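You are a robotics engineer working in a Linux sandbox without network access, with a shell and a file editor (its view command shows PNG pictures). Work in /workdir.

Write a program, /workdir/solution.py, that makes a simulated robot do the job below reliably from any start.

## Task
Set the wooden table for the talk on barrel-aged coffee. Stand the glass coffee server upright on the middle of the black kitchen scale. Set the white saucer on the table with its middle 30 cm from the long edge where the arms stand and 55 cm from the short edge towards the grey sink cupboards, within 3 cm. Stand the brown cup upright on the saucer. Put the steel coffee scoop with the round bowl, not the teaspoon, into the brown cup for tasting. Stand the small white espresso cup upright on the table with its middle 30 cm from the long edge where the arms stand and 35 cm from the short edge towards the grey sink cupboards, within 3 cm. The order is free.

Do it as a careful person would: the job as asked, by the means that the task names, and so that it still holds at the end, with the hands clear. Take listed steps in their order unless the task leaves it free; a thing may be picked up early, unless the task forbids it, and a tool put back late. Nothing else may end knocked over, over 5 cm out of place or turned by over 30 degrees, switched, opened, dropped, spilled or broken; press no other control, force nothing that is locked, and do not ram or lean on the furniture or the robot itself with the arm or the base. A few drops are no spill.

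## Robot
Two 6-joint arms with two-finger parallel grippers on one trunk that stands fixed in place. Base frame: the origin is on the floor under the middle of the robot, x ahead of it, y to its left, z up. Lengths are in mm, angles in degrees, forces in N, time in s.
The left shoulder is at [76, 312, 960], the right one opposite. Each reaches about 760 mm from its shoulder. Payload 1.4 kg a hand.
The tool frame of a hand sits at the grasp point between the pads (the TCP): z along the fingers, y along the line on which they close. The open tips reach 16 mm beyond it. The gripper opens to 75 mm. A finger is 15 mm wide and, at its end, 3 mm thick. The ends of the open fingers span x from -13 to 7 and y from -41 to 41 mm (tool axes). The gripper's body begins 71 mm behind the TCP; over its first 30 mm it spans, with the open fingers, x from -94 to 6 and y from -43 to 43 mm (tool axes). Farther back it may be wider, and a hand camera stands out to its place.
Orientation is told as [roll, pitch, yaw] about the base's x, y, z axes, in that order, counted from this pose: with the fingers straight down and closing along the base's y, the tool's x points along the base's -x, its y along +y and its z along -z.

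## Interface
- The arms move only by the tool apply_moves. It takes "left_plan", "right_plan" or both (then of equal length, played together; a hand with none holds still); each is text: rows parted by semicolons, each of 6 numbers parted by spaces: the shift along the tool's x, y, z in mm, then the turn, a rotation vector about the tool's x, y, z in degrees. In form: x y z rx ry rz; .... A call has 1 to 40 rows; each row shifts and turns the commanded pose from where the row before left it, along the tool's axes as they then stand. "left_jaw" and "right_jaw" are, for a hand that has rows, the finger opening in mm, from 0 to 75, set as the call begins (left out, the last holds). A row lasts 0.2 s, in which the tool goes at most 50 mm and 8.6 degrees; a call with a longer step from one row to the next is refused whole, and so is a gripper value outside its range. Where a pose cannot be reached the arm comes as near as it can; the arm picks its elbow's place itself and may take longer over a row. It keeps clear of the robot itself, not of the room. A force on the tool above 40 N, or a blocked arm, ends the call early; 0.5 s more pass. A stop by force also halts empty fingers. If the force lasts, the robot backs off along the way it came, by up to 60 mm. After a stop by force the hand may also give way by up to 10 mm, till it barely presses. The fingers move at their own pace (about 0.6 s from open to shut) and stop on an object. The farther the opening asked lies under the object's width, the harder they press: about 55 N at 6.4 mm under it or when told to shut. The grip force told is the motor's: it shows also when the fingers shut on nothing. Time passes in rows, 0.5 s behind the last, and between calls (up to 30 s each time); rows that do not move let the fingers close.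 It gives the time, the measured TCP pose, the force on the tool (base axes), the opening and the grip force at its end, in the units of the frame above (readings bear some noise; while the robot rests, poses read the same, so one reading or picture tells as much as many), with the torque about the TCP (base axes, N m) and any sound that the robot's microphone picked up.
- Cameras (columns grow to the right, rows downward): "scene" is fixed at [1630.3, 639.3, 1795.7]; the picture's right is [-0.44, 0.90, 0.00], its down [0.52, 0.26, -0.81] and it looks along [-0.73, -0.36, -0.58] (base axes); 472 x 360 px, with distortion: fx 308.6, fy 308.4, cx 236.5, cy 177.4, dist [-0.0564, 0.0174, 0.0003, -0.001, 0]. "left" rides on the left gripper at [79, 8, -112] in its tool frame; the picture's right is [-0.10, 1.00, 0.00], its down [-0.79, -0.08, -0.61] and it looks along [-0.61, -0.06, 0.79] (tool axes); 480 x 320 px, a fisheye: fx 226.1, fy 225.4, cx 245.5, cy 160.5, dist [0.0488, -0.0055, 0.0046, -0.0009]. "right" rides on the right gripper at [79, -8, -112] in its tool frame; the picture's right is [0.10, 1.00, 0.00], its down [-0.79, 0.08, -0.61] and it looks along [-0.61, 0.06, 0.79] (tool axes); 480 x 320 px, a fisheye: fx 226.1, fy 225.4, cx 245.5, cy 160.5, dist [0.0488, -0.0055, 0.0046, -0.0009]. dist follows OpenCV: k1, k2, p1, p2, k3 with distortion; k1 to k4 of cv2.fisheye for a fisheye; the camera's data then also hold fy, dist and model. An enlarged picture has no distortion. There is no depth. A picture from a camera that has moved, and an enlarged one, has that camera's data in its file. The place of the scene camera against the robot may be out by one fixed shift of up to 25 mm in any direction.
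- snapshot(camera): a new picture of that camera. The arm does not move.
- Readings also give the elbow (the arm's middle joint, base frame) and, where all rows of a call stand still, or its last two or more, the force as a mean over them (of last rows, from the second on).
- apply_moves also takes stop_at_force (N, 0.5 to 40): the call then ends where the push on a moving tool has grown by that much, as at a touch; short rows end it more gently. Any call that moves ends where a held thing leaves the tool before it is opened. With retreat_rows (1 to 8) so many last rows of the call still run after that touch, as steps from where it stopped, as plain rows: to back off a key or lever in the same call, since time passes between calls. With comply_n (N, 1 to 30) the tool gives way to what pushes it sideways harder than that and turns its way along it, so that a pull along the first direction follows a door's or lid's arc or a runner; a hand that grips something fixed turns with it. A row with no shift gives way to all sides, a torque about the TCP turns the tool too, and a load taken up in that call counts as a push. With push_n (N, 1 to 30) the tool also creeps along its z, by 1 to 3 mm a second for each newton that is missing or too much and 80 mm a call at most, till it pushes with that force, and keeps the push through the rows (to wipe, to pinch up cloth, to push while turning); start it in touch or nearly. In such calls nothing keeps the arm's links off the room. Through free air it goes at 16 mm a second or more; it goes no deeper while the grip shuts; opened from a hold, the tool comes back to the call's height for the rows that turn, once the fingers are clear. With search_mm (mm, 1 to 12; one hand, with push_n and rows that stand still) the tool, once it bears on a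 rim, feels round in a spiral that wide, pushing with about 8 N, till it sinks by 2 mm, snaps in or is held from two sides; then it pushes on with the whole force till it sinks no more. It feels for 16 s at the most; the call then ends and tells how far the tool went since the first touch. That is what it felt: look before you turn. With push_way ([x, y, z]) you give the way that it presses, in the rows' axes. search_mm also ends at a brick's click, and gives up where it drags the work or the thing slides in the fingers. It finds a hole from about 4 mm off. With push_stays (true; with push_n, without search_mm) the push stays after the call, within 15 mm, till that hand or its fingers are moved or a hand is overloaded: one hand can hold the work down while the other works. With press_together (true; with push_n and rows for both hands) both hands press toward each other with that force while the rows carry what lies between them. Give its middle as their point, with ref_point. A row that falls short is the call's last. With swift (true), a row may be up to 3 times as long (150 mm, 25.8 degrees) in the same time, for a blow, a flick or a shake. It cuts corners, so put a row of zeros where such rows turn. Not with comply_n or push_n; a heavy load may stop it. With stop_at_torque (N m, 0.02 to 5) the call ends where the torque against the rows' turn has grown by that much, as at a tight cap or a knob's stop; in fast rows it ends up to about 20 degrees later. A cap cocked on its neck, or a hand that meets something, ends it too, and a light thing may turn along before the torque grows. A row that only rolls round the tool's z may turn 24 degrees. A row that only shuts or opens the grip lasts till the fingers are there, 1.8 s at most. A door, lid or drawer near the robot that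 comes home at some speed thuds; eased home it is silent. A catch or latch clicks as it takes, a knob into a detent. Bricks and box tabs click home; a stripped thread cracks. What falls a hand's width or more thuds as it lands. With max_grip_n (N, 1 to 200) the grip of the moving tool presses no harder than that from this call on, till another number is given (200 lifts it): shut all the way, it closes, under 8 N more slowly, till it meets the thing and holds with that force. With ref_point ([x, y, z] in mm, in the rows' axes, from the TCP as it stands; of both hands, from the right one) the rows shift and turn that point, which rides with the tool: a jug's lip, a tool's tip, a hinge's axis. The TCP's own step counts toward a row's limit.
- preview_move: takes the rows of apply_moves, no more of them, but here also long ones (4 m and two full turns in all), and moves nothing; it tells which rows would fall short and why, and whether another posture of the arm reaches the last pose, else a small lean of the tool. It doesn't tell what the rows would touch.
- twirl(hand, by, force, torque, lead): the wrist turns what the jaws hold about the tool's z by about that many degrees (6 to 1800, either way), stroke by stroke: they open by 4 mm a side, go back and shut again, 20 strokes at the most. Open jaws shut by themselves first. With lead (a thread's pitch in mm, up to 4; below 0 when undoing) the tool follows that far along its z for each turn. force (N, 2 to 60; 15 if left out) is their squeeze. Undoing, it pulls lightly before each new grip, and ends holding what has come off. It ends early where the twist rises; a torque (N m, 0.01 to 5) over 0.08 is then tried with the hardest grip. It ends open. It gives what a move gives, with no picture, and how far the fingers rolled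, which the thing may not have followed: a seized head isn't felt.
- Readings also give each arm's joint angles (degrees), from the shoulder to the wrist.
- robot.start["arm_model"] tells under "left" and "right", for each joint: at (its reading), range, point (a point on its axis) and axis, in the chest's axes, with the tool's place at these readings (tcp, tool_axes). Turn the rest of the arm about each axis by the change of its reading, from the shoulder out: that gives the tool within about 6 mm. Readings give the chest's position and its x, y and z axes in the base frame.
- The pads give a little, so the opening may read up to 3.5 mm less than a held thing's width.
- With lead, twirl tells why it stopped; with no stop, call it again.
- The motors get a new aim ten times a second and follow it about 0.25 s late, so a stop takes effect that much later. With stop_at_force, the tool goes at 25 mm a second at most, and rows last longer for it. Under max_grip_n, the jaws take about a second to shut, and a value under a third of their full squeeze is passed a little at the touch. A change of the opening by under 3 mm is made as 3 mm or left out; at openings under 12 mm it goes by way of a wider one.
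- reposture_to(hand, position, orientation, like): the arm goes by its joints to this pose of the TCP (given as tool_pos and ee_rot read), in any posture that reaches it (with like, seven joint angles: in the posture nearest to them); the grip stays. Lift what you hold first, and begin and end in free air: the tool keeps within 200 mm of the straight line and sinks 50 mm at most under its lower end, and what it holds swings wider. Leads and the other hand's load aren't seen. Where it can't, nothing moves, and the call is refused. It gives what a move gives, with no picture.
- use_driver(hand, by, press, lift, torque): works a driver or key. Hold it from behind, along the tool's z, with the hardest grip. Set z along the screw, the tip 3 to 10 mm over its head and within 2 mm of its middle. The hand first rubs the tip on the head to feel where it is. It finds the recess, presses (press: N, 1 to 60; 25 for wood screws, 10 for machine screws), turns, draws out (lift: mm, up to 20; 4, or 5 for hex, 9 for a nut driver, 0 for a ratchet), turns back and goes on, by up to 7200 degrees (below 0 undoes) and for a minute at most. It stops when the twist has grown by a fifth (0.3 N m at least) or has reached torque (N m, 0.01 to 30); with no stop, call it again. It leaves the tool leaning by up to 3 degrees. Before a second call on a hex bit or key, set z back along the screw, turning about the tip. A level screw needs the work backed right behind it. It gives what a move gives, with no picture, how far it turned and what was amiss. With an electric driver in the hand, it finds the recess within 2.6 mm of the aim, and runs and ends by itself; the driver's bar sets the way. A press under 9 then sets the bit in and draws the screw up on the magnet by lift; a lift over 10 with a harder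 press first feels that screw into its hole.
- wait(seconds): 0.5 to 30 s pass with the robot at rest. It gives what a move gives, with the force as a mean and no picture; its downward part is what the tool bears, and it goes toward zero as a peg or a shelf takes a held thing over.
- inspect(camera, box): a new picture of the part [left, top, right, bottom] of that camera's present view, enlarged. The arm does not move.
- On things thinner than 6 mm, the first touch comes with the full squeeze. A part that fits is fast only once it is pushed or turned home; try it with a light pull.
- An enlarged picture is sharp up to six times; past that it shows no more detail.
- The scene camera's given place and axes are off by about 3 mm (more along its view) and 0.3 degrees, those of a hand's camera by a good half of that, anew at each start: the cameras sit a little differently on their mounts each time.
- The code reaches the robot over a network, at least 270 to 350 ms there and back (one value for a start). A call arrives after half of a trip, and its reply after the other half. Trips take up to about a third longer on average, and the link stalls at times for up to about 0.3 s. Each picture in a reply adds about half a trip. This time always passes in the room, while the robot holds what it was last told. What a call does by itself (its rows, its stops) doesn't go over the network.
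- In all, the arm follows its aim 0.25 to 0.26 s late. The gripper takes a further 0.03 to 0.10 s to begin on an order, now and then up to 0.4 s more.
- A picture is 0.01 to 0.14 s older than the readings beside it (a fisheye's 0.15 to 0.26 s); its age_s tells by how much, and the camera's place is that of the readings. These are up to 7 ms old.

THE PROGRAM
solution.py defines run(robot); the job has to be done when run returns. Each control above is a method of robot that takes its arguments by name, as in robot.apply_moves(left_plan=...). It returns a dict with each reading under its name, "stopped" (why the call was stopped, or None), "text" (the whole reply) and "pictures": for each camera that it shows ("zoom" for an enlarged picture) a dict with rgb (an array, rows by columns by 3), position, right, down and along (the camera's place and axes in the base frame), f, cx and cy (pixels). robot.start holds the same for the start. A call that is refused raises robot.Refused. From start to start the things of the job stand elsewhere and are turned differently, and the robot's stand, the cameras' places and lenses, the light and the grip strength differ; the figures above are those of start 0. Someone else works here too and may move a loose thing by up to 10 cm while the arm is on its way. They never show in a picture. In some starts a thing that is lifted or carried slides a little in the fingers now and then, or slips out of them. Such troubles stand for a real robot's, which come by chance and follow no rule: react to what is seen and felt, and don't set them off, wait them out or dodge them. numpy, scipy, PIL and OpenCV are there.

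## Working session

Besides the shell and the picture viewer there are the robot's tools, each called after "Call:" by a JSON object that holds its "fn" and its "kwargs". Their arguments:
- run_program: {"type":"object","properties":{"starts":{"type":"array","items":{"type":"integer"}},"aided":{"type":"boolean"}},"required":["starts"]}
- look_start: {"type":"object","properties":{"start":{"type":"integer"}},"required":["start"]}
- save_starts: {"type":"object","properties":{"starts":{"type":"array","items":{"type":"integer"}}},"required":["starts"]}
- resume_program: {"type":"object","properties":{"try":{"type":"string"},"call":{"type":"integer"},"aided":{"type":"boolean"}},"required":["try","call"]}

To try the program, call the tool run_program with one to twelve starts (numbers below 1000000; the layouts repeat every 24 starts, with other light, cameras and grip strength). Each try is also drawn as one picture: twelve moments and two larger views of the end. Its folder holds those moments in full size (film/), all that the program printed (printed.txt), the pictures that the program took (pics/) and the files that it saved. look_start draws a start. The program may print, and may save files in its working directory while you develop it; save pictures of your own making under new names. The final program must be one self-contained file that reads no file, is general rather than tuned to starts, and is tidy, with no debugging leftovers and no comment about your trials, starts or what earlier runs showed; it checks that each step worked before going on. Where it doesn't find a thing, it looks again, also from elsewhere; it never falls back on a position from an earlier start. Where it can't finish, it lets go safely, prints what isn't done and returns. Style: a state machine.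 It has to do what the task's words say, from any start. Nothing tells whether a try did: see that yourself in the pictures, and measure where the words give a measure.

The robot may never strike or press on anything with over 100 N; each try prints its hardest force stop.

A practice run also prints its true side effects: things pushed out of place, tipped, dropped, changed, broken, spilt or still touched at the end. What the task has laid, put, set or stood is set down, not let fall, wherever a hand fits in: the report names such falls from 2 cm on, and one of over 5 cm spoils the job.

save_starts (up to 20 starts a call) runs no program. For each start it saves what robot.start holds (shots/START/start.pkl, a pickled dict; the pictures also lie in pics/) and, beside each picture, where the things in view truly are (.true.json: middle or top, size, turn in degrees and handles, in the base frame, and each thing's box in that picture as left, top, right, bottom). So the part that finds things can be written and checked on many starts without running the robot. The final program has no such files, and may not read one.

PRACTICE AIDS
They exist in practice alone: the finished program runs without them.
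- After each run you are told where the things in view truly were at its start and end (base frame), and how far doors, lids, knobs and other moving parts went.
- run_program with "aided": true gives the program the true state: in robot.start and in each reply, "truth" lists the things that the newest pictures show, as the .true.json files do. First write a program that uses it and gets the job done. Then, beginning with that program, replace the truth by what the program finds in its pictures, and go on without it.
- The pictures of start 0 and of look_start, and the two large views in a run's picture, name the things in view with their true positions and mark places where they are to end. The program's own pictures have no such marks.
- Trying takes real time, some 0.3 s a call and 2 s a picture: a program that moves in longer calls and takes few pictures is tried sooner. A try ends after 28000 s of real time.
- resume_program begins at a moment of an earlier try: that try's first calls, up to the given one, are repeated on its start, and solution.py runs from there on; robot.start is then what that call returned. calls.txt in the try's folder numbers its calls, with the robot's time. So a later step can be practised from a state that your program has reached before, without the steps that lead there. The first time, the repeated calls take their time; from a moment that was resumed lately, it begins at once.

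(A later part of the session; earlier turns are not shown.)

```bash
cd /workdir; cat src/60_job.py
```

```text
# ---------------------------------------------------------------- the job

SAUCER_SPOT = (300.0, 550.0)
ESPRESSO_SPOT = (300.0, 350.0)
HELD_GAP = (0.5, 17.0)
SINK, CREEP = 4.0, 4.0
MOST_TRIES, MOST_TROUBLES, MOST_LOOKS = 9, 25, 14

PARKED = np.array([75.0, -30.0, 30.0, 50.0, 0.0, 0.0])
ALOFT = np.array([0.0, -8.0, -4.0, 78.0, 0.0, 0.0])
LOOKOUTS = np.array([(-10.0, -8.0, -4.0, 78.0, 0.0, 0.0), (-25.0, 10.0, -22.0, 84.0, 35.0, 90.0),
                     (-40.0, 25.0, -40.0, 84.0, 20.0, 40.0), (-5.0, 20.0, -35.0, 84.0, -30.0, -100.0)])


def mirrored(arm, joints):
    """A posture that is given for the left arm, for this arm."""
    return joints * [arm.side, 1.0, 1.0, 1.0, arm.side, arm.side]


def aloft(joints):
    """The high posture that is swung the same way as these joints."""
    return np.r_[joints[0], ALOFT[1:]]


def standing_at(point):
    """Upright poses at a point, turned every way, and their costs."""
    goals = shift(*point) @ turn("z", np.arange(0.0, 360.0, 7.5))
    return goals, np.zeros(len(goals))


def leaning_in(cup):
    """Poses of the scoop with its bowl low in the cup and its handle over the rim, and their costs."""
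    around, roll = grid(AROUND, [-75.0, -50.0, -25.0, 0.0, 25.0, 50.0, 75.0])
    pitch = 32.0 - 14.0 * np.cos(np.radians(roll))
    bowl = shift(*cup.pose[:3, 3]) @ turn("z", around) @ shift(-10.0, 0.0, 33.0)
    return bowl @ turn("y", -pitch) @ turn("x", roll) @ turn("y", -9.4) @ shift(z=-12.0), (roll / 75.0) ** 2


class State(Enum):
    """Each state is run by the method of Job that has its value for a name."""
    UNFOLD = "unfold"
    LOOK_AROUND = "look_around"
    SURVEY = "survey"
    CHOOSE = "choose"
    APPROACH = "approach"
    GRASP = "grasp"
    LIFT = "lift"
    WATCH = "watch"
    CARRY = "carry"
    TURN_BACK = "turn_back"
    SET_DOWN = "set_down"
    ADJUST = "adjust"
    LET_GO = "let_go"
    BACK_OFF = "back_off"
    PARK = "park"
    RECOVER = "recover"
    REPORT = "report"
    DONE = "done"


class Job:
    """The state machine; each state's method returns the next state."""

    def __init__(self, robot):
        self.rig = Rig(robot)
        self.scene = Scene(self.rig)
        self.scale, self.saucer, self.cup, self.server, self.espresso, self.scoop = self.scene.things
        self.transfer = None
        self.hand_views = []
        self.looks = 0
        self.dead_ends = 0
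        self.troubles = 0

    def run(self):
        state = State.UNFOLD
        while state is not State.DONE:
            try:
                state = getattr(self, state.value)()
            except (Interrupted, self.rig.robot.Refused) as trouble:
                print(f"{state.value}: {trouble}")
                self.troubles += 1
                state = State.RECOVER if self.troubles < 2 * MOST_TROUBLES else State.REPORT

    # ------------------------------------------------ what is left to do

    def goal_point(self, thing):
        if thing.belongs_on:
            return thing.belongs_on.seat_point
        return np.r_[self.rig.table.point(*(SAUCER_SPOT if thing is self.saucer else ESPRESSO_SPOT)), 0.0]

    def in_place(self, thing):
        """Whether the thing is where it belongs; after several tries, or under a load, a little less exactly."""
        if thing.pose is None or thing.rests_on is not thing.belongs_on:
            return False
        if thing.rests_on and thing.rests_on.pose is None:
            return False
        if thing is self.scoop:
            return True
        settled = thing.tries > 3 or any(other.rests_on is thing for other in self.scene.things)
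        return norm(thing.place - self.goal_point(thing)[:2]) < (12.0 if thing is self.cup else 15.0) * (1.6 if settled else 1.0)

    def open_tasks(self):
        return [thing for thing in self.scene.things if thing.grips and not self.in_place(thing)]

    def has_a_base(self, thing):
        """Whether all that belongs under the thing is in its place."""
        base = thing.belongs_on
        if base is self.scale:
            return base.pose is not None
        return base is None or self.in_place(base) and self.has_a_base(base)

    # ------------------------------------------------ planning

    def goals_for(self, thing, others):
        """The thing's goal poses that are clear of the others, and their costs."""
        base = thing.belongs_on
        goals, costs = leaning_in(base) if thing is self.scoop else standing_at(self.goal_point(thing))
        beside = [other for other in others
                  if other.rests_on is not thing and (base is None or other not in (base, base.rests_on))]
        costs = costs + shortfall(clearance(carry_balls(goals, thing_balls(thing)), beside), 10.0, 40.0)
        return goals[np.isfinite(costs)], costs[np.isfinite(costs)]

    def plan(self, planner, thing, *without):
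        others = self.scene.known(thing, *without)
        return planner(self.rig.arms, self.rig.table, thing, *self.goals_for(thing, others), others, thing.belongs_on)

    def plan_clearing(self, thing, blocker):
        """Move the blocker aside, if that opens a way for the thing."""
        without = [other for other in self.scene.things if other is blocker or blocker in stack_under(other)]
        then = self.plan(best_transfer, thing, *without) or self.plan(best_relay, thing, *without)
        if then is None:
            return None
        others = self.scene.known(blocker)
        spots = free_spots(self.rig.table, blocker, others, swept_balls(then))
        first = best_transfer(self.rig.arms, self.rig.table, blocker, *spots, others)
        return first and replace(first, cost=first.cost + then.cost + 3.0 * self.in_place(blocker))

    def next_transfer(self, things):
        """The best move for one of these things: straight to its goal, by way of a stop, or clearing its way."""
        blockers = [thing for thing in self.scene.known(self.scale) if thing.tries < MOST_TRIES]
        stages = ((self.plan(best_transfer, thing) for thing in things),
                  (self.plan(best_relay, thing) for thing in things),
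                  (self.plan_clearing(thing, other) for thing in things for other in blockers
                   if other not in (thing, thing.belongs_on)))
        for stage in stages:
            transfers = [transfer for transfer in stage if transfer]
            if transfers:
                return min(transfers, key=lambda transfer: transfer.cost + transfer.thing.tries)
        return None

    # ------------------------------------------------ moving and checking

    def travel(self, arm, posture, opening):
        """Take an empty hand to a posture, by way of a high one."""
        high = aloft(posture if abs(posture[0]) < abs(arm.aim[0]) else arm.aim)
        legs = [route(arm, start, end, opening, self.scene.known()) for start, end in ((arm.aim, high), (high, posture))]
        self.rig.move(arm, np.vstack(legs), jaw=opening, bias=np.zeros(6), load=NO_LOAD)

    def before_the_hand(self):
        """The thing's exact pose, if possible as the hand sees it; None if it has left its place."""
        thing = self.transfer.thing
        pose = self.scene.sight(thing, [self.rig.close_up(thing.place, 160.0)])
        if pose is None or norm(pose[:2, 3] - thing.place) < STAYED:
            closer, score = polish(thing, thing.pose, [self.rig.look(self.transfer.arm)], reach=3.0, rise=2.0)
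            if score > CLEARLY_SEEN:
                return closer
            if pose is not None and (pose is not thing.pose or score > FAINTLY_SEEN):
                return pose
        print(f"the {thing.name} is not before the hand")
        return None

    def check_hold(self):
        """Make sure that the thing is still in the fingers, and note where it is now."""
        thing, arm = self.transfer.thing, self.transfer.arm
        if not HELD_GAP[0] < arm.gap < HELD_GAP[1]:
            raise Interrupted(f"the {thing.name} is not in the fingers")
        self.scene.put(thing, arm.pose() @ np.linalg.inv(self.transfer.hold))
        thing.rests_on = None

    def has_slipped(self):
        """Whether the thing has shifted in the fingers, or the server hangs too low to pass onto the scale."""
        transfer, thing, arm = self.transfer, self.transfer.thing, self.transfer.arm
        if transfer.slides or norm(thing.place - transfer.goal[:2, 3]) < 45.0:
            return False
        if abs(arm.gap - transfer.gap) > 0.9:
            return True
        if thing is not self.server or transfer.goal[2, 3] < 3.0:
            return False
        pose, score = polish(thing, thing.pose, [self.rig.look(arm)], 4.0, rise=5.0, lean=4.0)
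        lowest = carry_balls(np.array([thing.pose, pose]), thing_balls(thing))[..., 2].min(-1)
        return score < BARELY_SEEN or lowest[0] - lowest[1] > thing.lift - 4.0

    # ------------------------------------------------ the states

    def unfold(self):
        """Raise both hands, park them beside the table, and measure the table."""
        for arm in self.rig.arms:
            pose = arm.pose()
            self.rig.glide(arm, shift(z=max(0.0, 125.0 - pose[2, 3])) @ pose, 44.0, most_lean=25.0)
            self.rig.move(arm, [raised(arm.aim, 20.0), mirrored(arm, PARKED)])
        self.rig.find_table()
        return State.LOOK_AROUND

    def look_around(self):
        """Look down on the table with each hand, which also finds the arms' true poses."""
        self.hand_views = []
        for arm in self.rig.arms:
            views = []
            for lookout in LOOKOUTS + [12.0 * np.sin(2.0 * self.looks), 0.0, 0.0, 0.0, 0.0, 0.0]:
                self.rig.move(arm, [mirrored(arm, lookout)], jaw=75.0)
                views.append(self.rig.look(arm))
                self.rig.calibrate(arm, views[-1])
            self.hand_views += [self.rig.hand_picture(arm, view.shot) for view in views if arm.sightings]
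            self.rig.move(arm, [aloft(mirrored(arm, ALOFT + 20.0)), mirrored(arm, PARKED)])
        self.looks += 1
        return State.SURVEY

    def survey(self):
        """With the hands parked, find where everything stands now; where that is a surprise, look again."""
        hand_views, self.hand_views = self.hand_views, []
        as_expected = self.scene.survey(hand_views)
        return State.CHOOSE if as_expected or hand_views or self.looks >= MOST_LOOKS else State.LOOK_AROUND

    def choose(self):
        """Pick the next move; the scoop comes last, so that its cup is not disturbed afterwards."""
        if not self.open_tasks() or self.troubles >= MOST_TROUBLES:
            return State.REPORT
        ready = [thing for thing in self.open_tasks()
                 if thing.pose is not None and thing.tries < MOST_TRIES and self.has_a_base(thing)]
        self.transfer = (self.next_transfer([thing for thing in ready if thing is not self.scoop])
                         or self.next_transfer([thing for thing in ready if thing is self.scoop]))
        if self.transfer is None:
            self.dead_ends += 1
            return State.LOOK_AROUND if self.dead_ends < 3 else State.REPORT
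        self.transfer.thing.tries += 1
        return State.APPROACH

    def approach(self):
        """Bring the open hand before the thing, making sure on the way that nothing has moved."""
        transfer, thing, arm = self.transfer, self.transfer.thing, self.transfer.arm
        entry = arm.solve_near(thing.pose @ transfer.entry)
        self.travel(arm, hovering(entry), thing.grips.opening)
        if self.scene.notice_moves(thing.place):
            return State.PARK
        self.rig.move(arm, [entry], step=25.0)
        self.rig.settle(arm, 2)
        return State.GRASP

    def grasp(self):
        """Put the fingers around the thing where the hand sees it, look once more, and shut them."""
        transfer, thing, arm = self.transfer, self.transfer.thing, self.transfer.arm
        pose = self.before_the_hand()
        if pose is None:
            return State.BACK_OFF
        if thing is self.server:
            self.rig.glide(arm, pose @ transfer.entry, 12.0)
            self.rig.settle(arm, 1)
        self.rig.glide(arm, pose @ transfer.hold, 12.0)
        self.rig.settle(arm, 2)
        if self.before_the_hand() is None:
            return State.LET_GO
        self.rig.jaws(arm, 0.0)
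        self.check_hold()
        transfer.gap = arm.gap
        return State.LIFT

    def lift(self):
        transfer, arm = self.transfer, self.transfer.arm
        if not transfer.slides:
            self.rig.move(arm, [arm.aim], load=transfer.load)
            self.rig.glide(arm, transfer.way[0] @ transfer.hold, 8.0)
            self.rig.settle(arm, 1)
        return State.WATCH

    def watch(self):
        """Between two stretches: is the thing held as it was, and does all else stand where it stood?"""
        transfer, thing = self.transfer, self.transfer.thing
        self.check_hold()
        if not transfer.returning:
            if self.has_slipped():
                print(f"the {thing.name} has slipped in the fingers")
                return State.TURN_BACK
            if self.scene.notice_moves(thing.place, thing):
                return State.TURN_BACK
        arrived = transfer.passed == len(transfer.way) - 1
        if not transfer.slides:
            self.rig.settle(transfer.arm, 2 if arrived else 1)
        return State.SET_DOWN if arrived else State.CARRY

    def carry(self):
        transfer, arm = self.transfer, self.transfer.arm
        end = transfer.stretch_end()
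        self.rig.move(arm, arm.solve_near(transfer.way[transfer.passed + 1:end + 1] @ transfer.hold), step=12.0)
        transfer.passed = end
        return State.WATCH

    def turn_back(self):
        self.transfer = way_back(self.transfer, self.scene.known(self.transfer.thing))
        return State.LIFT

    def set_down(self):
        """Lower the thing until it stands, aiming a little short: the soft arm creeps outwards as it is relieved."""
        transfer, thing, arm = self.transfer, self.transfer.thing, self.transfer.arm
        transfer.lowering = True
        short = CREEP * (thing.upright and not transfer.slides) * ring(-1.0, 0.0, arm.aim[:1])[0]
        self.rig.glide(arm, shift(*short) @ shift(z=-SINK) @ transfer.goal @ transfer.hold, 6.0)
        self.rig.move(arm, [arm.aim], step=6.0, load=NO_LOAD)
        self.scene.put(thing, transfer.goal)
        return State.LET_GO if transfer.returning or thing in (self.server, self.scoop) else State.ADJUST

    def adjust(self):
        """If the thing is seen to stand beside its goal, raise it and set it down again, aiming better."""
        transfer, thing, arm = self.transfer, self.transfer.thing, self.transfer.arm
        for _ in range(2):
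            pose, score = polish(thing, thing.pose, self.scene.views_of(thing, [self.rig.close_up(thing.place)]), 8.0)
            miss = thing.place - pose[:2, 3]
            if score < CLEARLY_SEEN or norm(miss) < 7.0:
                break
            tool, up, across = arm.pose(arm.aim), shift(z=SINK + thing.lift), shift(*0.7 * miss)
            self.rig.move(arm, [arm.aim], load=transfer.load)
            self.rig.glide(arm, up @ tool, 8.0)
            self.rig.glide(arm, across @ up @ tool, 8.0)
            self.rig.settle(arm, 1)
            self.rig.glide(arm, across @ tool, 6.0)
            self.rig.move(arm, [arm.aim], step=6.0, load=NO_LOAD)
        return State.LET_GO

    def let_go(self):
        """Open the fingers and back out the way they came in."""
        transfer, arm = self.transfer, self.transfer.arm
        transfer.gap = None
        self.rig.jaws(arm, transfer.thing.grips.opening)
        tool = shift(z=SINK * transfer.lowering) @ arm.pose(arm.aim)
        self.rig.glide(arm, tool, 6.0)
        self.rig.glide(arm, tool @ np.linalg.inv(transfer.hold) @ transfer.entry, 10.0)
        return State.BACK_OFF

    def back_off(self):
        arm = self.transfer.arm
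        self.rig.move(arm, [hovering(arm.aim)], step=25.0, bias=np.zeros(6), load=NO_LOAD)
        return State.PARK

    def park(self):
        """Take the hands out of the way; after a transfer that did not go as planned, look around."""
        transfer, self.transfer = self.transfer, None
        for arm in self.rig.arms:
            if abs(arm.aim - mirrored(arm, PARKED)).max() > 1.0:
                self.travel(arm, mirrored(arm, PARKED), max(arm.gap, 26.0))
        as_planned = transfer is not None and transfer.lowering and not transfer.returning
        return State.SURVEY if as_planned or self.looks >= MOST_LOOKS else State.LOOK_AROUND

    def recover(self):
        """After a stop or a failed check: put down what is still held, and get the hand clear."""
        transfer = self.transfer
        if transfer is None:
            return State.UNFOLD if self.rig.table is None else State.PARK
        thing, arm = transfer.thing, transfer.arm
        thing.grips.costs[transfer.grip] += 0.5
        if transfer.gap is None or transfer.lowering:
            return State.LET_GO
        pose = arm.pose() @ np.linalg.inv(transfer.hold)
        below = shift(*pose[:2, 3]) @ turn("z", heading(pose[:, 0]))
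        if not HELD_GAP[0] < arm.gap < HELD_GAP[1]:
            self.scene.put(thing, below)
            return State.LET_GO
        if thing.upright and norm(difference(below, transfer.goal)[:2]) < 20.0:
            return State.SET_DOWN
        if not transfer.returning:
            return State.TURN_BACK
        transfer.goal = below if thing.upright else shift(z=-pose[2, 3]) @ pose
        return State.SET_DOWN

    def report(self):
        for thing in self.open_tasks():
            print(f"not done: the {thing.name} " + ("was not found" if thing.pose is None else "is not in its place"))
        return State.DONE


def run(robot):
    Job(robot).run()
```

```bash
cd /workdir; cat src/50_plan.py
```

```text
# ---------------------------------------------------------------- room to move

def hand_balls(gap):
    """Balls (x, y, z, radius) in the tool frame that fill the fingers, and those that fill the rest."""
    fingers = [(x, side * (gap / 2 + radius), z, radius)
               for z, radius, xs in ((14.0, 2.0, (-6.0, 5.0)), (-5.0, 4.5, (-25.0, 2.0)),
                                     (-28.0, 8.0, (-48.0, -24.0, -1.0)), (-56.0, 12.0, (-78.0, -42.0, -6.0)))
               for x in xs for side in (-1, 1)]
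    rail = [(x, y, -86.0, 18.0) for x in (-78.0, -44.0, -10.0) for y in (-28.0, 28.0)]
    rest = [(-44.0, 0.0, -120.0, 36.0), (-44.0, 0.0, -166.0, 44.0),
            (10.0, 0.0, -120.0, 14.0), (45.0, 0.0, -120.0, 14.0), (84.0, 0.0, -118.0, 27.0)]
    return np.array(fingers), np.array(rail + rest)


UPPER_ARM_BALLS = np.array([(0.0, 0.0, z, 44.0) for z in np.linspace(0.0, UPPER_ARM, 6)])
FOREARM_BALLS = np.array([(x, 0.0, FOREARM_RISE, 40.0) for x in np.linspace(45.0, FOREARM, 5)])


def carry_balls(pose, balls):
    moved = apply(pose, balls[:, :3])
    return np.concatenate([moved, np.broadcast_to(balls[:, 3:], moved.shape[:-1] + (1,))], -1)


def thing_balls(thing):
    points = [ring(radius, height, AROUND[::2]) for radius, height in thing.discs]
    points += [thing.handle[0][::3]] if thing.handle else []
    return np.pad(np.vstack(points), ((0, 0), (0, 1)), constant_values=2.0)


def block_offsets(thing, points):
    """For each of the thing's blocks, how far beside it and how far above it the points lie, given in its frame."""
    x, y, z = np.moveaxis(points.astype(np.float32), -1, 0)
    for middle, length, width, radius, top in thing.blocks:
        yield np.hypot((abs(x - middle) - length).clip(0.0), (abs(y) - width).clip(0.0)) - radius, z - top


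def block_distance(thing, points):
    """Distance of points, given in the thing's frame, from its blocks; below zero inside."""
    return np.min([np.hypot(beside.clip(0.0), above.clip(0.0)) + np.maximum(beside, above).clip(None, 0.0)
                   for beside, above in block_offsets(thing, points)], 0)


def headroom(balls, things, margin):
    """For each set of balls, how high it passes over those things that come within the margin of it."""
    least, radius = np.full(balls.shape[:-2], 200.0), balls[..., 3] + margin
    for thing in things:
        for beside, above in block_offsets(thing, apply(np.linalg.inv(thing.pose), balls[..., :3])):
            dip = np.sqrt((radius ** 2 - beside.clip(0.0) ** 2).clip(0.0)) - margin
            least = np.minimum(least, np.where(beside < radius, above - dip, 200.0).min(-1))
    return least


def clearance(balls, things):
    """For each set of balls, the least room between it and the things."""
    least = np.full(balls.shape[:-2], 200.0)
    for thing in things:
        distance = block_distance(thing, apply(np.linalg.inv(thing.pose), balls[..., :3]))
        least = np.minimum(least, (distance - balls[..., 3]).min(-1))
    return least


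def arm_balls(arm, joints, gap):
    """The fingers' balls, and those of the rest of the hand and of the arm, at these joint readings."""
    shoulder, elbow, _, _, tool = arm.frames(joints)
    fingers, rest = (carry_balls(tool, balls) for balls in hand_balls(gap))
    return fingers, np.concatenate([rest, carry_balls(elbow, FOREARM_BALLS), carry_balls(shoulder, UPPER_ARM_BALLS)], -2)


def arm_outlines(arm):
    """Convex bodies, as (points, margin), that cover the arm where it stands."""
    parts = [(apply(arm.pose(), part), 3.0) for part in gripper_parts(arm.gap)]
    return parts + [(ball[None, :3], ball[3] + 3.0) for ball in arm_balls(arm, arm.joints, arm.gap)[1]]


def arm_clearance(arm, joints, gap, things, touched=()):
    """Room between the arm and the things, the table and itself; the fingers may touch some things."""
    fingers, rest = arm_balls(arm, joints, gap)
    camera, upper_arm = rest[..., 10:11, :], rest[..., -len(UPPER_ARM_BALLS):, :]
    own = (norm(upper_arm[..., :3] - camera[..., :3]) - upper_arm[..., 3] - camera[..., 3]).min(-1)
    table = np.where((rest[..., :11, 2] - rest[..., :11, 3]).min(-1) < 0.0, 0.0, 200.0)
    return np.min([own, table, clearance(rest, things),
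                   clearance(fingers, [thing for thing in things if thing not in touched])], 0)


def slack(joints):
    """Degrees that are left to the nearest joint limit or to a nearly stretched elbow."""
    left = np.minimum(joints - JOINT_LOW, JOINT_HIGH - joints).min(-1)
    return np.minimum(left + 1.0, 0.6 * (joints[..., 2] - JOINT_LOW[2] - 8.0))


def shortfall(value, least, ample):
    """A cost that is 0 at an ample value, 1 at the least one and infinite below."""
    return np.where(value < least, np.inf, ((ample - value).clip(0.0) / (ample - least)) ** 2)


def raised(joints, degrees):
    return joints - np.multiply.outer(degrees, [0.0, 1.0, 0.0, 0.0, 0.0, 0.0])


def hovering(joints):
    """The posture from which the hand comes down to this one."""
    return raised(joints, 7.0)


def route(arm, start, end, gap, things):
    """Waypoints for an empty hand from one posture to another, clear of the things."""
    ways = [np.array([start, (2 * start + end) / 3, (start + 2 * end) / 3, end])]
    for first, last in itertools.product((0.0, 12.0, 24.0, 36.0), repeat=2):
        ways.append(np.array([start, raised(start, first), raised(end, last), end]))
    ways = np.array(ways)
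    share = np.linspace(0.1, 0.9, 7)[:, None, None, None]
    samples = ways[:, :-1] * (1 - share) + ways[:, 1:] * share
    lowest = arm_balls(arm, samples, gap)[0][..., 2].min(-1)
    room = np.minimum(arm_clearance(arm, samples, gap, things), lowest)
    length = abs(np.diff(ways, axis=1)).max(-1).sum(-1)
    best = np.argmin((((60.0 - room).clip(0.0) / 30.0) ** 4).mean((0, 2)) + length / 200.0)
    return ways[best, 1:]


# ---------------------------------------------------------------- planning one thing's way

@dataclass
class Transfer:
    """One pick and place: who holds the thing how, where it goes by which poses, and how far it has got."""
    thing: Thing
    arm: Arm
    grip: int
    start: np.ndarray
    goal: np.ndarray
    way: np.ndarray
    cost: float
    gap: float = None
    passed: int = 0
    returning: bool = False
    lowering: bool = False

    @property
    def hold(self):
        return self.thing.grips.holds[self.grip]

    @property
    def entry(self):
        return self.thing.grips.entries[self.grip]

    @property
    def slides(self):
        return self.grip < self.thing.grips.sliding

    @property
    def load(self):
        centre = np.linalg.inv(self.hold) @ [0.0, 0.0, 0.4 * self.thing.discs[-1][1], 1.0]
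        return NO_LOAD if self.slides else self.thing.weight * centre

    def stretch_end(self):
        """Where on the way to stop next: a little further on, or where it has risen to pass over something."""
        ahead = self.way[self.passed:]
        length = np.cumsum(norm(np.diff((ahead @ self.hold)[:, :3, 3], axis=0)))
        risen = self.thing.upright & (ahead[1:, 2, 3] > max(ahead[0, 2, 3] + 3.0, ahead[:, 2, 3].max() - 5.0))
        return self.passed + 1 + int(np.argmax((length > 65.0) | (length >= length[-1]) | risen))


def hold_costs(arm, thing, poses, others, support=None):
    """Costs, by pose of the thing and by grip, of coming to it and holding it there."""
    grips = thing.grips
    tools = poses[:, None] @ grips.holds
    held = arm.solve(tools)
    costs = shortfall(slack(held), 1.0, 14.0)
    costs[poses[:, 2, 3] > 3.0, :grips.sliding] = np.inf
    reached = np.nonzero(np.isfinite(costs))
    entered = arm.solve_near(poses[reached[0]] @ grips.entries[reached[1]])
    joints = np.stack([held[reached], entered, hovering(entered)])
    room = arm_clearance(arm, joints, grips.opening, others, [support]).min(0, initial=200.0)
    costs[reached] += shortfall(room, 8.0, 40.0) + shortfall(slack(entered), 0.0, 3.0)
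    return costs


def lines_between(arm, thing, hold, goal):
    """Straight and bowed lines of poses from where the thing is to the goal, and their costs."""
    share = np.linspace(0.0, 1.0, 25)
    change = difference(thing.pose, goal)
    if thing.upright:
        line = nudge(thing.pose, share[:, None] * change)
    else:
        joints = arm.solve_near(np.array([thing.pose, shift(z=50.0 * (goal[2, 3] > 3.0)) @ goal]) @ hold)
        line = arm.pose(joints[0] + share[:, None] * (joints[1] - joints[0])) @ np.linalg.inv(hold)
    side, bow, peak = (np.r_[straight, values] for straight, values
                       in zip((0.0, 0.0, 0.5), grid([-1.0, 1.0], [40.0, 85.0, 140.0, 220.0], [0.25, 0.5, 0.75])))
    arch = np.sin(np.pi / 2 * np.minimum(share / peak[:, None], (1.0 - share) / (1.0 - peak[:, None])))
    aside = (side * bow)[:, None] * arch / (norm(change[:2]) + 20.0)
    return shift(-aside * change[1], aside * change[0]) @ line, bow / 400.0


def skimming(arm, thing, hold, ways, others, margin):
    """The ways with each pose just high enough to pass over the table and over what is within the margin."""
    body = carry_balls(ways, thing_balls(thing))
    balls = np.concatenate([body, *arm_balls(arm, arm.solve_near(ways @ hold), 10.0)], -2)
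    rise = thing.lift - np.minimum(body[..., 2].min(-1), headroom(balls, others, margin))
    height = maximum_filter1d(ways[..., 2, 3] + rise, 3)
    return shift(z=height - ways[..., 2, 3]) @ ways


def best_way(arm, thing, grip, goal, others, table):
    """The cheapest way on which this arm can carry the thing, and its cost; low ways are the cheap ones."""
    hold = thing.grips.holds[grip]
    ways, costs = lines_between(arm, thing, hold, goal)
    if grip >= thing.grips.sliding:
        ways = np.concatenate([skimming(arm, thing, hold, ways, others, margin) for margin in (8.0, 18.0)])
        costs = np.tile(costs, 2)
    joints, body = arm.solve_near(ways @ hold), carry_balls(ways, thing_balls(thing))
    risk = shortfall(thing.highest - body[..., 2].min(-1), 0.0, thing.highest - thing.lift)
    costs = costs + 0.5 * shortfall(slack(joints).min(1), 0.0, 10.0) + 0.5 * risk.max(1) + 2.0 * risk.mean(1)
    usable = np.isfinite(costs) & (abs(np.diff(joints, axis=1)).max((1, 2)) < 30.0)
    usable &= table.margin(ways[..., :3, 3]).min(1) > min(25.0, table.margin(thing.place) - 10.0)
    if not usable.any():
        return None, np.inf
    room = np.minimum(arm_clearance(arm, joints[usable], 10.0, others), clearance(body[usable], others))
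    costs = costs[usable] + shortfall(room.min(1), 7.0, 20.0)
    return ways[usable][np.argmin(costs)], costs.min()


def way_back(transfer, others):
    """The transfer that leads back along the way it came, to the nearest spot where the thing can stand."""
    thing, arm = transfer.thing, transfer.arm
    way = transfer.way[transfer.passed::-1]
    spots = shift(z=-way[:, 2, 3]) @ way
    room = np.minimum(clearance(carry_balls(spots, thing_balls(thing)), others),
                      arm_clearance(arm, arm.solve_near(spots @ transfer.hold), thing.grips.opening, others))
    goal = transfer.start
    if thing.upright and room.max() > 7.0:
        stop = int(np.argmax(room > min(15.0, room.max() - 1.0)))
        way, goal = way[:stop + 1], spots[stop]
    if not transfer.slides:
        way = skimming(arm, thing, transfer.hold, way, others, 8.0)
    return replace(transfer, goal=goal, way=way, passed=0, returning=True)


def best_transfer(arms, table, thing, goals, goal_costs, around, support=None):
    """The best single pick and place of the thing to one of the goal poses, or None."""
    others = [other for other in around if other.rests_on is not thing]
    if not len(goals) or any(other.upright and other.rests_on is thing for other in around):
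        return None
    options = []
    for arm in arms:
        pick = hold_costs(arm, thing, thing.pose[None], around, thing.rests_on)[0] + thing.grips.costs
        if np.isfinite(pick).any():
            swing = abs(difference(thing.pose, goals)[:, 5]) if thing.upright else 0.0
            costs = hold_costs(arm, thing, goals, others, support) + pick + (goal_costs + swing / 400.0)[:, None]
            order = np.argsort(costs, axis=None)[:60]
            options += [(costs.flat[k], arm, *np.unravel_index(k, costs.shape)) for k in order if np.isfinite(costs.flat[k])]
    best = None
    for count, (cost, arm, goal, grip) in enumerate(sorted(options, key=lambda option: option[0])):
        if best is not None and (cost > best.cost or count > 25):
            break
        way, more = best_way(arm, thing, grip, goals[goal], others, table)
        if cost + more < (np.inf if best is None else best.cost):
            best = Transfer(thing, arm, grip, thing.pose, goals[goal], way, cost + more)
    return best


def free_spots(table, thing, others, kept_free=()):
    """Poses on the bare table where the thing can wait, clear of the others and of the given balls."""
    yaws = np.arange(0.0, 360.0, 30.0) if thing.handle else [0.0]
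    x, y, yaw = grid(np.arange(60.0, 360.0, 50.0), np.arange(100.0, TABLE_SIZE[1] - 99.0, 50.0), yaws)
    spots = shift(x + table.corner[0], y + table.corner[1]) @ turn("z", yaw)
    balls = carry_balls(spots, thing_balls(thing))
    room = np.minimum(clearance(balls, others), table.margin(balls).min(-1) + 10.0)
    if len(kept_free):
        inside = block_distance(thing, apply(np.linalg.inv(spots), kept_free[:, :3])) - kept_free[:, 3]
        room = np.minimum(room, inside.min(-1))
    costs = shortfall(room, 25.0, 60.0) + norm(spots[:, :2, 3] - thing.place) / 500.0
    keep = np.argsort(costs)[:min(np.isfinite(costs).sum(), 60000 // len(thing.grips.holds))]
    return spots[keep], costs[keep]


def best_relay(arms, table, thing, goals, goal_costs, others, support):
    """The best move to a spot from which new grips, or the other arm, lead on to the goal; or None."""
    spots, costs = free_spots(table, thing, others)
    if not len(spots) or not len(goals):
        return None
    holds = np.hstack([hold_costs(arm, thing, spots, others) + thing.grips.costs / 2 for arm in arms])
    finish = np.hstack([hold_costs(arm, thing, goals, others, support) + thing.grips.costs / 2 for arm in arms])
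    onward = (holds + (finish + goal_costs[:, None]).min(0)).min(1, initial=np.inf)
    onward = np.minimum(onward, (holds + (holds + (costs + onward)[:, None]).min(0, initial=np.inf)).min(1) + 3.0)
    useful = np.isfinite(onward)
    return best_transfer(arms, table, thing, spots[useful], (costs + 1.5 * onward)[useful], others)


def swept_balls(transfer):
    """Balls that fill the room which a transfer takes up."""
    arm, thing = transfer.arm, transfer.thing
    ends = np.array([thing.pose, transfer.goal])
    poses = np.concatenate([ends, transfer.way[::3]])
    joints = arm.solve_near(np.concatenate([poses @ transfer.hold, ends @ transfer.entry]))
    balls = np.concatenate([part.reshape(-1, 4) for part in (*arm_balls(arm, joints, thing.grips.opening),
                                                             carry_balls(poses, thing_balls(thing)))])
    return balls[balls[:, 2] - balls[:, 3] < 150.0]
```

```bash
cd /workdir; cat src/55_scene.py src/30_things.py
```

```text
# ---------------------------------------------------------------- what stands where

REACH_DEPTH = 640.0
SURELY_SEEN, PLAINLY_SEEN, CLEARLY_SEEN, BARELY_SEEN, FAINTLY_SEEN = 0.9, 0.7, 0.55, 0.38, 0.25
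STAYED = 14.0


def outline(thing, margin):
    return apply(thing.pose, thing_balls(thing)[:, :3]), margin


def stack_under(thing):
    """What the thing rests on, what that rests on, and so on."""
    return [] if thing.rests_on is None else [thing.rests_on] + stack_under(thing.rests_on)


def shows_its_turn(thing, pose, pictures):
    """Whether the parts that tell how the thing is turned are seen at this pose."""
    agreement, seen = tally(turn_votes, thing, pose[None], pictures)
    return bool(np.all(agreement > 0.35 * np.maximum(seen, 0.4)))


def agreement_in_view(thing, pose, pictures):
    """How well those parts of the thing that are in view agree with this pose."""
    agreement, seen = np.array(tally(body_votes, thing, pose[None], pictures))[:, 0]
    if thing.handle or thing.faces:
        agreement, seen = np.array(tally(turn_votes, thing, pose[None], pictures))[:, 0] + [agreement, seen]
    return agreement / (seen + 0.03)


def holds_something(cup, picture):
    """Whether the picture looks well into the cup and shows more there than its plain white inside."""
    mouth = apply(cup.pose, np.vstack([ring(radius, 58.0, np.arange(0.0, 360.0, 4.0)) for radius in range(4, 35, 2)]))
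    pixels, distance = picture.project(mouth[None]), picture.range_of(mouth.mean(0))
    if picture.sample(picture.visible, pixels).min() < 0.99 or picture.pose[2, 3] - mouth[0, 2] < 0.55 * distance:
        return False
    light, millimetre = picture.channels["light"], picture.shot["f"] / distance
    detail = abs(blur(light, 1.5 * millimetre) - blur(light, 5.0 * millimetre))
    return np.quantile(picture.sample(detail, pixels), 0.9) > 0.08


class Scene:
    """The things on the table, and the search for them in pictures."""

    def __init__(self, rig):
        self.rig = rig
        self.things = make_things()

    def known(self, *without):
        return [thing for thing in self.things if thing.pose is not None and thing not in without]

    def put(self, thing, pose):
        """Note a thing's new pose, or None if it is lost; what rests on it has gone along."""
        if thing.pose is not None and pose is not None:
            for other in self.known():
                if thing in stack_under(other):
                    other.pose = shift(*(pose - thing.pose)[:3, 3]) @ other.pose
        thing.pose = pose
        thing.rests_on = thing.belongs_on if pose is not None and pose[2, 3] > 3.0 else None

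    def in_front_of(self, thing, picture):
        """The others that are nearer to the camera, without those under or on the thing."""
        return [other for other in self.known(thing, *stack_under(thing)) if thing not in stack_under(other)
                and picture.range_of(other.pose[:3, 3]) < picture.range_of(thing.pose[:3, 3])]

    def views_of(self, thing, pictures):
        """The pictures without what stands on the thing or in front of it."""
        on_top = [other for other in self.known() if thing in stack_under(other)]
        return [picture.without([outline(other, 2.0) for other in on_top + self.in_front_of(thing, picture)])
                for picture in pictures if picture.shows(thing.pose[:3, 3], 250.0)] or pictures[:1]

    def search(self, thing, pictures, reach=None):
        """The thing's best pose and likeness, on the bare table or where it belongs, within reach of its last place."""
        x, y = grid(np.arange(15.0, REACH_DEPTH, 6.0), np.arange(15.0, TABLE_SIZE[1] - 10.0, 6.0))
        places = np.stack([x, y, 0 * x], -1) + [*self.rig.table.corner, 0.0]
        if reach:
            places = places[norm(places[:, :2] - thing.place) < reach]
        beside = [other for other in self.known(thing) if thing not in (other.belongs_on, *stack_under(other))]
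        levels = [places[clearance(np.pad(places, ((0, 0), (0, 1)))[:, None], beside) > 10.0]]
        support = thing.belongs_on
        if support in self.known() and support.seat:
            seat = support.seat_point
            levels.append(places[norm(places[:, :2] - seat[:2]) < support.seat[1]] + [0.0, 0.0, seat[2]])
        return max([search(thing, pictures, level) for level in levels if len(level)],
                   key=lambda found: found[1], default=(thing.pose, 0.0))

    def sight(self, thing, pictures):
        """The thing's pose, at its last place or within a push of it; None if it is seen to be gone."""
        views = self.views_of(thing, pictures)
        here, score = polish(thing, thing.pose, views)
        hidden = tally(body_votes, thing, thing.pose[None], views)[1] < 0.5
        if score < SURELY_SEEN or thing.faces:
            other, better = self.search(thing, views, reach=130.0 if score < PLAINLY_SEEN else 40.0)
            if norm(other[:2, 3] - thing.place) > STAYED:
                telling = agreement_in_view(thing, other, views) > agreement_in_view(thing, here, views) + 0.1
            else:
                telling = shows_its_turn(thing, other, views)
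            if telling and better > max(score + 0.15, PLAINLY_SEEN if hidden else CLEARLY_SEEN):
                return other
        if score > BARELY_SEEN:
            return here
        return thing.pose if hidden else None

    def lies_in_cup(self, thing, hand_views):
        cup = thing.belongs_on
        return cup.pose is not None and any(
            holds_something(cup, view.without([outline(other, 2.0) for other in self.in_front_of(cup, view)]))
            for view in [self.rig.close_up(cup.place)] + hand_views)

    def survey(self, hand_views):
        """Find every thing; tell whether each one was seen, and near its last place."""
        pictures = self.rig.scan(REACH_DEPTH) + hand_views
        as_expected = True
        for thing in self.things:
            if not thing.upright and thing.rests_on:
                if self.lies_in_cup(thing, hand_views):
                    continue
                if not hand_views:
                    return False
                self.put(thing, None)
            pose = None if thing.pose is None else self.sight(thing, pictures)
            as_expected &= pose is not None and pose is not thing.pose and norm(pose[:2, 3] - thing.place) < 25.0
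            if pose is None:
                pose, score = self.search(thing, pictures)
                pose = pose if score > (BARELY_SEEN if thing.upright else CLEARLY_SEEN) else None
            self.put(thing, pose)
        return as_expected

    def notice_moves(self, place, held=None):
        """Whether something around this place no longer stands where it stood; its new pose is noted."""
        picture = self.rig.close_up(place, 220.0).without([outline(held, 14.0)] if held else [])
        moved = False
        for thing in self.known(held):
            if (thing.upright or not thing.rests_on) and picture.shows(thing.pose[:3, 3], 100.0):
                pose = self.sight(thing, [picture])
                if pose is None or norm(pose[:2, 3] - thing.place) > STAYED:
                    print(f"the {thing.name} has been moved")
                    self.put(thing, thing.pose if pose is None else pose)
                    moved = True
        return moved


# ---------------------------------------------------------------- the things and how they look

AROUND = np.arange(0.0, 360.0, 15.0)
NEAR_SIDE = np.arange(-90.0, 91.0, 15.0)
FAR_SIDE = NEAR_SIDE + 180.0


@dataclass
class Contrast:
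    """Pairs of points; at the first of a pair the channel is higher, by about the given size."""
    channel: str
    size: float
    high: np.ndarray
    low: np.ndarray
    weight: float = 1.0


def rim(channel, size, radius, height, angles=AROUND, gaps=(1.3, 3.5), weight=1.0):
    """A round edge, seen from +x and above, with the higher values inside it (outside, for negative gaps)."""
    facing = np.cos(np.radians(angles))[:, None]
    inward = ring(-1.0, 0.0, angles) * (1.0 - 0.3 * abs(facing)) + [0.0, 0.0, 0.7] * facing
    high, low = (np.vstack([ring(radius, height, angles) + sign * gap * inward for gap in gaps]) for sign in (1, -1))
    return Contrast(channel, size, high, low, weight)


def flank(channel, size, corners, weight=1.0):
    """The side of a round body, through (radius, height) corners, with the higher values inside."""
    high, low = (np.vstack([curve(corners, 5) + [sign * gap, 0.0, 0.0] for gap in (1.5, 3.5)]) for sign in (-1, 1))
    return Contrast(channel, size, high, low, weight)


def curve(corners, count):
    """Evenly spread points on a line through (x, z) corners in a thing's plane of symmetry."""
    corners = np.array(corners, float)
    length = np.r_[0.0, np.cumsum(norm(np.diff(corners, axis=0)))]
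    x, z = (np.interp(np.linspace(0, length[-1], count), length, values) for values in corners.T)
    return np.stack([x, 0 * x, z], -1)


def oblong(half_x, half_y, height, gap):
    """Points along the straight sides of a rectangle that is grown by gap."""
    t = np.linspace(-0.8, 0.8, 7)
    sides = [np.stack([x + 0 * t, y + 0 * t, height + 0 * t], -1) for sign in (-1, 1)
             for x, y in ((sign * (half_x + gap), t * half_y), (t * half_x, sign * (half_y + gap)))]
    return np.vstack(sides)


@dataclass(eq=False)
class Thing:
    """A thing's shape in its own frame (origin under its axis, handle along x) and where it is.

    body: contrasts that look alike from all sides, given with x towards the camera.
    flanks: contrasts at its outline on either side.
    faces: contrasts that turn with the thing.
    handle: middle line of the handle, with its channel, its contrast and how far beside it to compare.
    discs: (radius, height) of slices through the body.
    blocks: upright boxes (x, half length, half width, corner radius, top) that enclose it.
    seat: (x, radius, height) of the round patch on which another thing can stand.
    seated: the body and flanks that it shows from above on the thing it belongs on, if they differ.
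    lift, highest: how high it is carried over whatever it passes, and over the table at most.
    """
    name: str
    body: list
    discs: list
    blocks: list
    flanks: list = field(default_factory=list)
    faces: list = field(default_factory=list)
    handle: tuple = None
    seat: tuple = None
    seated: dict = field(default_factory=dict)
    grips: Grips = None
    weight: float = 0.0
    lift: float = 18.0
    highest: float = 85.0
    upright: bool = True
    pose: np.ndarray = None
    rests_on: "Thing" = None
    belongs_on: "Thing" = None
    tries: int = 0

    @property
    def place(self):
        return self.pose[:2, 3]

    @property
    def seat_point(self):
        return (self.pose @ [self.seat[0], 0.0, self.seat[2], 1.0])[:3]


def make_things():
    saucer = Thing(
        "saucer",
        body=[rim("white", 0.6, 74.5, 18.5, weight=3.0),
              Contrast("white", 0.6, ring(58.0, 14.0, AROUND), ring(100.0, 0.0, AROUND))],
        discs=[(32.0, 1.0), (54.0, 10.0), (75.0, 19.0)],
        blocks=[(0.0, 0.0, 0.0, 75.0, 20.0)],
        seat=(0.0, 45.0, 6.0), grips=rim_grips(), weight=2.0)
    cup = Thing(
        "brown cup",
        body=[rim("white", 0.6, 49.5, 58.0, weight=3.0),
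              rim("light", 0.15, 45.0, 58.5, gaps=(-2.2,)),
              Contrast("dark", 0.6, ring(46.5, 42.0, NEAR_SIDE / 2), ring(44.0, 50.0, 180.0 + NEAR_SIDE / 2))],
        flanks=[flank("dark", 0.5, [(38.0, 15.0), (45.5, 32.0)], weight=0.5)],
        discs=[(24.0, 1.0), (36.0, 14.0), (45.0, 32.0), (48.0, 45.0), (49.5, 59.0)],
        blocks=[(0.0, 0.0, 0.0, 50.0, 59.0), (58.0, 12.0, 0.0, 6.0, 52.0)],
        handle=(curve([(53, 48), (63, 48), (71, 40), (71, 30), (64, 21), (50, 18)], 12), "dark", 0.4, 7.5),
        grips=wall_grips(47.5, 59.0, 8.0, 22.0), weight=2.5)
    espresso = Thing(
        "espresso cup",
        body=[rim("white", 0.5, 36.5, 43.0, weight=3.0),
              rim("light", 0.15, 32.2, 43.5, gaps=(-2.2,)),
              Contrast("plain", 0.4, ring(24.0, 43.5, AROUND), ring(70.0, 10.0, AROUND))],
        flanks=[flank("white", 0.4, [(29.5, 12.0), (34.0, 24.0)], weight=0.5)],
        discs=[(20.0, 1.0), (28.0, 10.0), (34.0, 24.0), (36.5, 44.0)],
        blocks=[(0.0, 0.0, 0.0, 37.0, 44.0), (44.0, 8.0, 0.0, 5.0, 39.0)],
        handle=(curve([(40, 36), (48, 35), (53, 29), (53, 21), (48, 14), (38, 11)], 12), "white", 0.25, 6.0),
        grips=wall_grips(34.7, 44.0, 12.0, 19.0), weight=1.2, lift=14.0)
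    server = Thing(
        "server",
        body=[rim("dark", 0.6, 56.0, 6.0, NEAR_SIDE * 0.6),
              rim("dark", 0.6, 43.0, 110.0, FAR_SIDE, weight=0.7),
              rim("dark", 0.5, 42.5, 110.5, NEAR_SIDE * 0.8, gaps=(-1.3, -3.0)),
              rim("dark", 0.5, 22.0, 124.5),
              Contrast("dark", 1.0, ring(43.0, 98.0, NEAR_SIDE), ring(90.0, 0.0, NEAR_SIDE))],
        flanks=[flank("dark", 0.6, [(44.8, 89.0), (43.8, 107.0)], weight=0.6),
                flank("dark", 0.6, [(58.0, 15.0), (56.5, 24.0), (54.0, 33.0)], weight=0.6)],
        discs=[(52.0, 2.0), (62.0, 15.0), (54.0, 42.0), (47.0, 65.0), (43.0, 88.0), (44.0, 117.0)],
        blocks=[(0.0, 0.0, 0.0, 62.0, 45.0), (0.0, 0.0, 0.0, 54.0, 85.0), (-4.0, 3.0, 0.0, 44.0, 120.0),
                (0.0, 0.0, 0.0, 22.0, 129.0), (64.0, 15.0, 0.0, 6.0, 114.0)],
        handle=(curve([(52, 112), (58, 110), (67, 102), (75, 89), (80, 74), (80, 60), (76.5, 48), (69, 40), (63, 41),
                       (48, 82)], 26), "dark", 0.5, 7.5),
        seated=dict(body=[rim("warm", 0.4, 59.5, 10.0, NEAR_SIDE * 0.9, gaps=(2.0, 4.0), weight=2.0),
                          rim("dark", 0.4, 22.0, 124.5, weight=0.7)],
                    flanks=[flank("warm", 0.4, [(60.5, 16.0), (57.0, 32.0), (52.0, 48.0)], weight=0.5)]),
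        grips=handle_grips(), weight=6.3, lift=23.0, highest=54.0)
    scoop = Thing(
        "scoop",
        body=[rim("plain", 0.4, 19.7, 24.0, weight=2.0),
              Contrast("plain", 0.4, ring(10.0, 24.0, AROUND), ring(42.0, 8.0, AROUND))],
        discs=[(18.0, 1.0), (20.0, 12.0), (20.0, 24.0)],
        blocks=[(0.0, 0.0, 0.0, 21.0, 25.0), (48.0, 26.0, 0.0, 5.0, 25.0), (98.0, 24.0, 0.0, 6.0, 19.0)],
        handle=(curve([(26, 23), (124, 8)], 16), "plain", 0.3, 6.5),
        grips=stem_grips(), weight=0.4, highest=160.0, upright=False)
    display = np.array([[-88.0, y, 18.0] for y in (-26.0, -22.0, 22.0, 26.0)])
    scale = Thing(
        "scale",
        body=[Contrast("plain", 0.5, ring(78.0, 18.0, AROUND), ring(150.0, 0.0, AROUND))],
        faces=[Contrast("plain", 0.5, *[np.vstack([oblong(110.0, 85.0, 14.0, sign * gap) for gap in (3.0, 8.0)])
                                        for sign in (-1, 1)], weight=3.0),
               Contrast("light", 0.6, display, display + [26.0, 0.0, 0.0], weight=0.5)],
        discs=[(85.0, 18.0)],
        blocks=[(0.0, 95.0, 70.0, 15.0, 19.0), (-86.0, 0.0, 55.0, 10.0, 23.0)],
        seat=(18.0, 90.0, 18.0))
    server.belongs_on, cup.belongs_on, scoop.belongs_on = scale, saucer, cup
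    return scale, saucer, cup, server, espresso, scoop


def channel_at(picture, channel, points):
    """Values of a channel at (n, m, 3) points, and whether the picture shows them."""
    pixels = picture.project(points)
    return picture.sample(picture.channels[channel], pixels), picture.sample(picture.visible, pixels) > 0.99


def contrast_votes(marks, picture):
    """For (contrast, poses) pairs, the weighted agreement at each pose and the share that is in view."""
    agreement = seen = 0.0
    total = sum(contrast.weight for contrast, _ in marks)
    for contrast, poses in marks:
        high, high_seen = channel_at(picture, contrast.channel, apply(poses, contrast.high))
        low, low_seen = channel_at(picture, contrast.channel, apply(poses, contrast.low))
        both = high_seen & low_seen
        agreement = agreement + (np.tanh((high - low) / contrast.size) * both).mean(1) * contrast.weight / total
        seen = seen + both.mean(1) * contrast.weight / total
    return agreement, seen


def camera_from(poses, picture):
    """Where the picture's camera lies in the frame of each pose."""
    return np.einsum("nij,ni->nj", poses[:, :3, :3], picture.pose[:3, 3] - poses[:, :3, 3])


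def body_votes(thing, poses, picture):
    if poses[0, 2, 3] > 3.0 and picture.pose[2, 3] > 200.0:
        thing = replace(thing, **thing.seated)
    eye = camera_from(poses, picture)
    facing = poses @ turn("z", heading(eye))
    marks = [(contrast, facing) for contrast in thing.body]
    for contrast in thing.flanks:
        grazing = np.degrees(np.arccos(np.minimum(contrast.high[:, 0].mean() / norm(eye[:, :2]), 0.9)))
        marks += [(contrast, facing @ turn("z", sign * grazing)) for sign in (-1, 1)]
    return contrast_votes(marks, picture)


def turn_votes(thing, poses, picture):
    """Like body_votes, for the parts that tell how the thing is turned."""
    if thing.handle is None:
        return contrast_votes([(contrast, poses) for contrast in thing.faces], picture)
    line, channel, size, beside = thing.handle
    eye = camera_from(poses, picture)[:, None]
    ray = line - eye
    across = np.cross(np.gradient(line, axis=0), ray)
    across *= beside / (norm(across)[..., None] + 1e-6)
    middle, seen = channel_at(picture, channel, apply(poses, line))
    for radius, height in thing.discs:
        seen &= norm(eye[..., :2] + ray[..., :2] * (height - eye[..., 2:]) / ray[..., 2:]) > radius + 2.0
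    sides = [channel_at(picture, channel, apply(poses, line + sign * across))[0] for sign in (-1, 1)]
    step = (middle - np.maximum(*sides) + middle - np.mean(sides, 0)) / 2
    return (np.tanh(step / size) * seen).mean(1), seen.mean(1)


def tally(votes, thing, poses, pictures):
    """Agreement and share in view, summed over pictures; sharper pictures count for more."""
    agreement = seen = 0.0
    for picture in pictures:
        sharpness = np.minimum(1.0, 1.3 * picture.shot["f"] / picture.range_of(poses[:, :3, 3])) ** 2
        more_agreement, more_seen = votes(thing, poses, picture)
        agreement, seen = agreement + sharpness * more_agreement, seen + sharpness * more_seen
    return agreement, seen


def likeness(thing, poses, pictures, turned=True):
    """How well the pictures show the thing at each pose: about 0 for not at all, up to 1."""
    agreement, seen = tally(body_votes, thing, poses, pictures)
    score = agreement / np.maximum(seen, 0.5)
    if turned and (thing.handle or thing.faces):
        agreement, seen = tally(turn_votes, thing, poses, pictures)
        score = score + 0.5 * (agreement - 0.3 * seen) / max(np.max(seen), 0.5)
    return score


def polish(thing, pose, pictures, reach=5.0, rise=0.0, lean=0.0):
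    """The likeliest pose within about this reach of the given one, by ever narrower sampling; its likeness."""
    pictures = [picture for picture in pictures if picture.shows(pose[:3, 3], 150.0)] or pictures[:1]
    spread = np.array([reach, reach, rise, lean, lean, 5.0 * bool(thing.handle or thing.faces)]) + 1e-3
    draws = np.random.default_rng(1).standard_normal((160, 6))
    middle, shape = np.zeros(6), np.diag(spread)
    for _ in range(7):
        changes = middle + np.vstack([draws, -draws]) @ shape.T
        scores = likeness(thing, nudge(pose, changes), pictures)
        order = np.argsort(0.01 * ((changes / spread) ** 2).sum(1) - scores)[:20]
        steps = changes[order] - middle
        middle, shape = changes[order].mean(0), np.linalg.cholesky(steps.T @ steps / 20 + np.diag((spread / 100) ** 2))
    return nudge(pose, middle), scores[order].mean()


def search(thing, pictures, places):
    """The best upright pose of the thing near one of the places (x, y, z), and its likeness."""
    poses = shift(*places.T)
    scores = likeness(thing, poses, pictures, turned=False)
    poses = poses[np.argsort(-scores)[:150 if thing.faces else 40]]
    if thing.handle or thing.faces:
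        poses = (poses[:, None] @ turn("z", np.arange(0.0, 360.0, 4.0))).reshape(-1, 4, 4)
        poses = poses[np.argsort(-likeness(thing, poses, pictures))]
    return polish(thing, poses[0], pictures)
```

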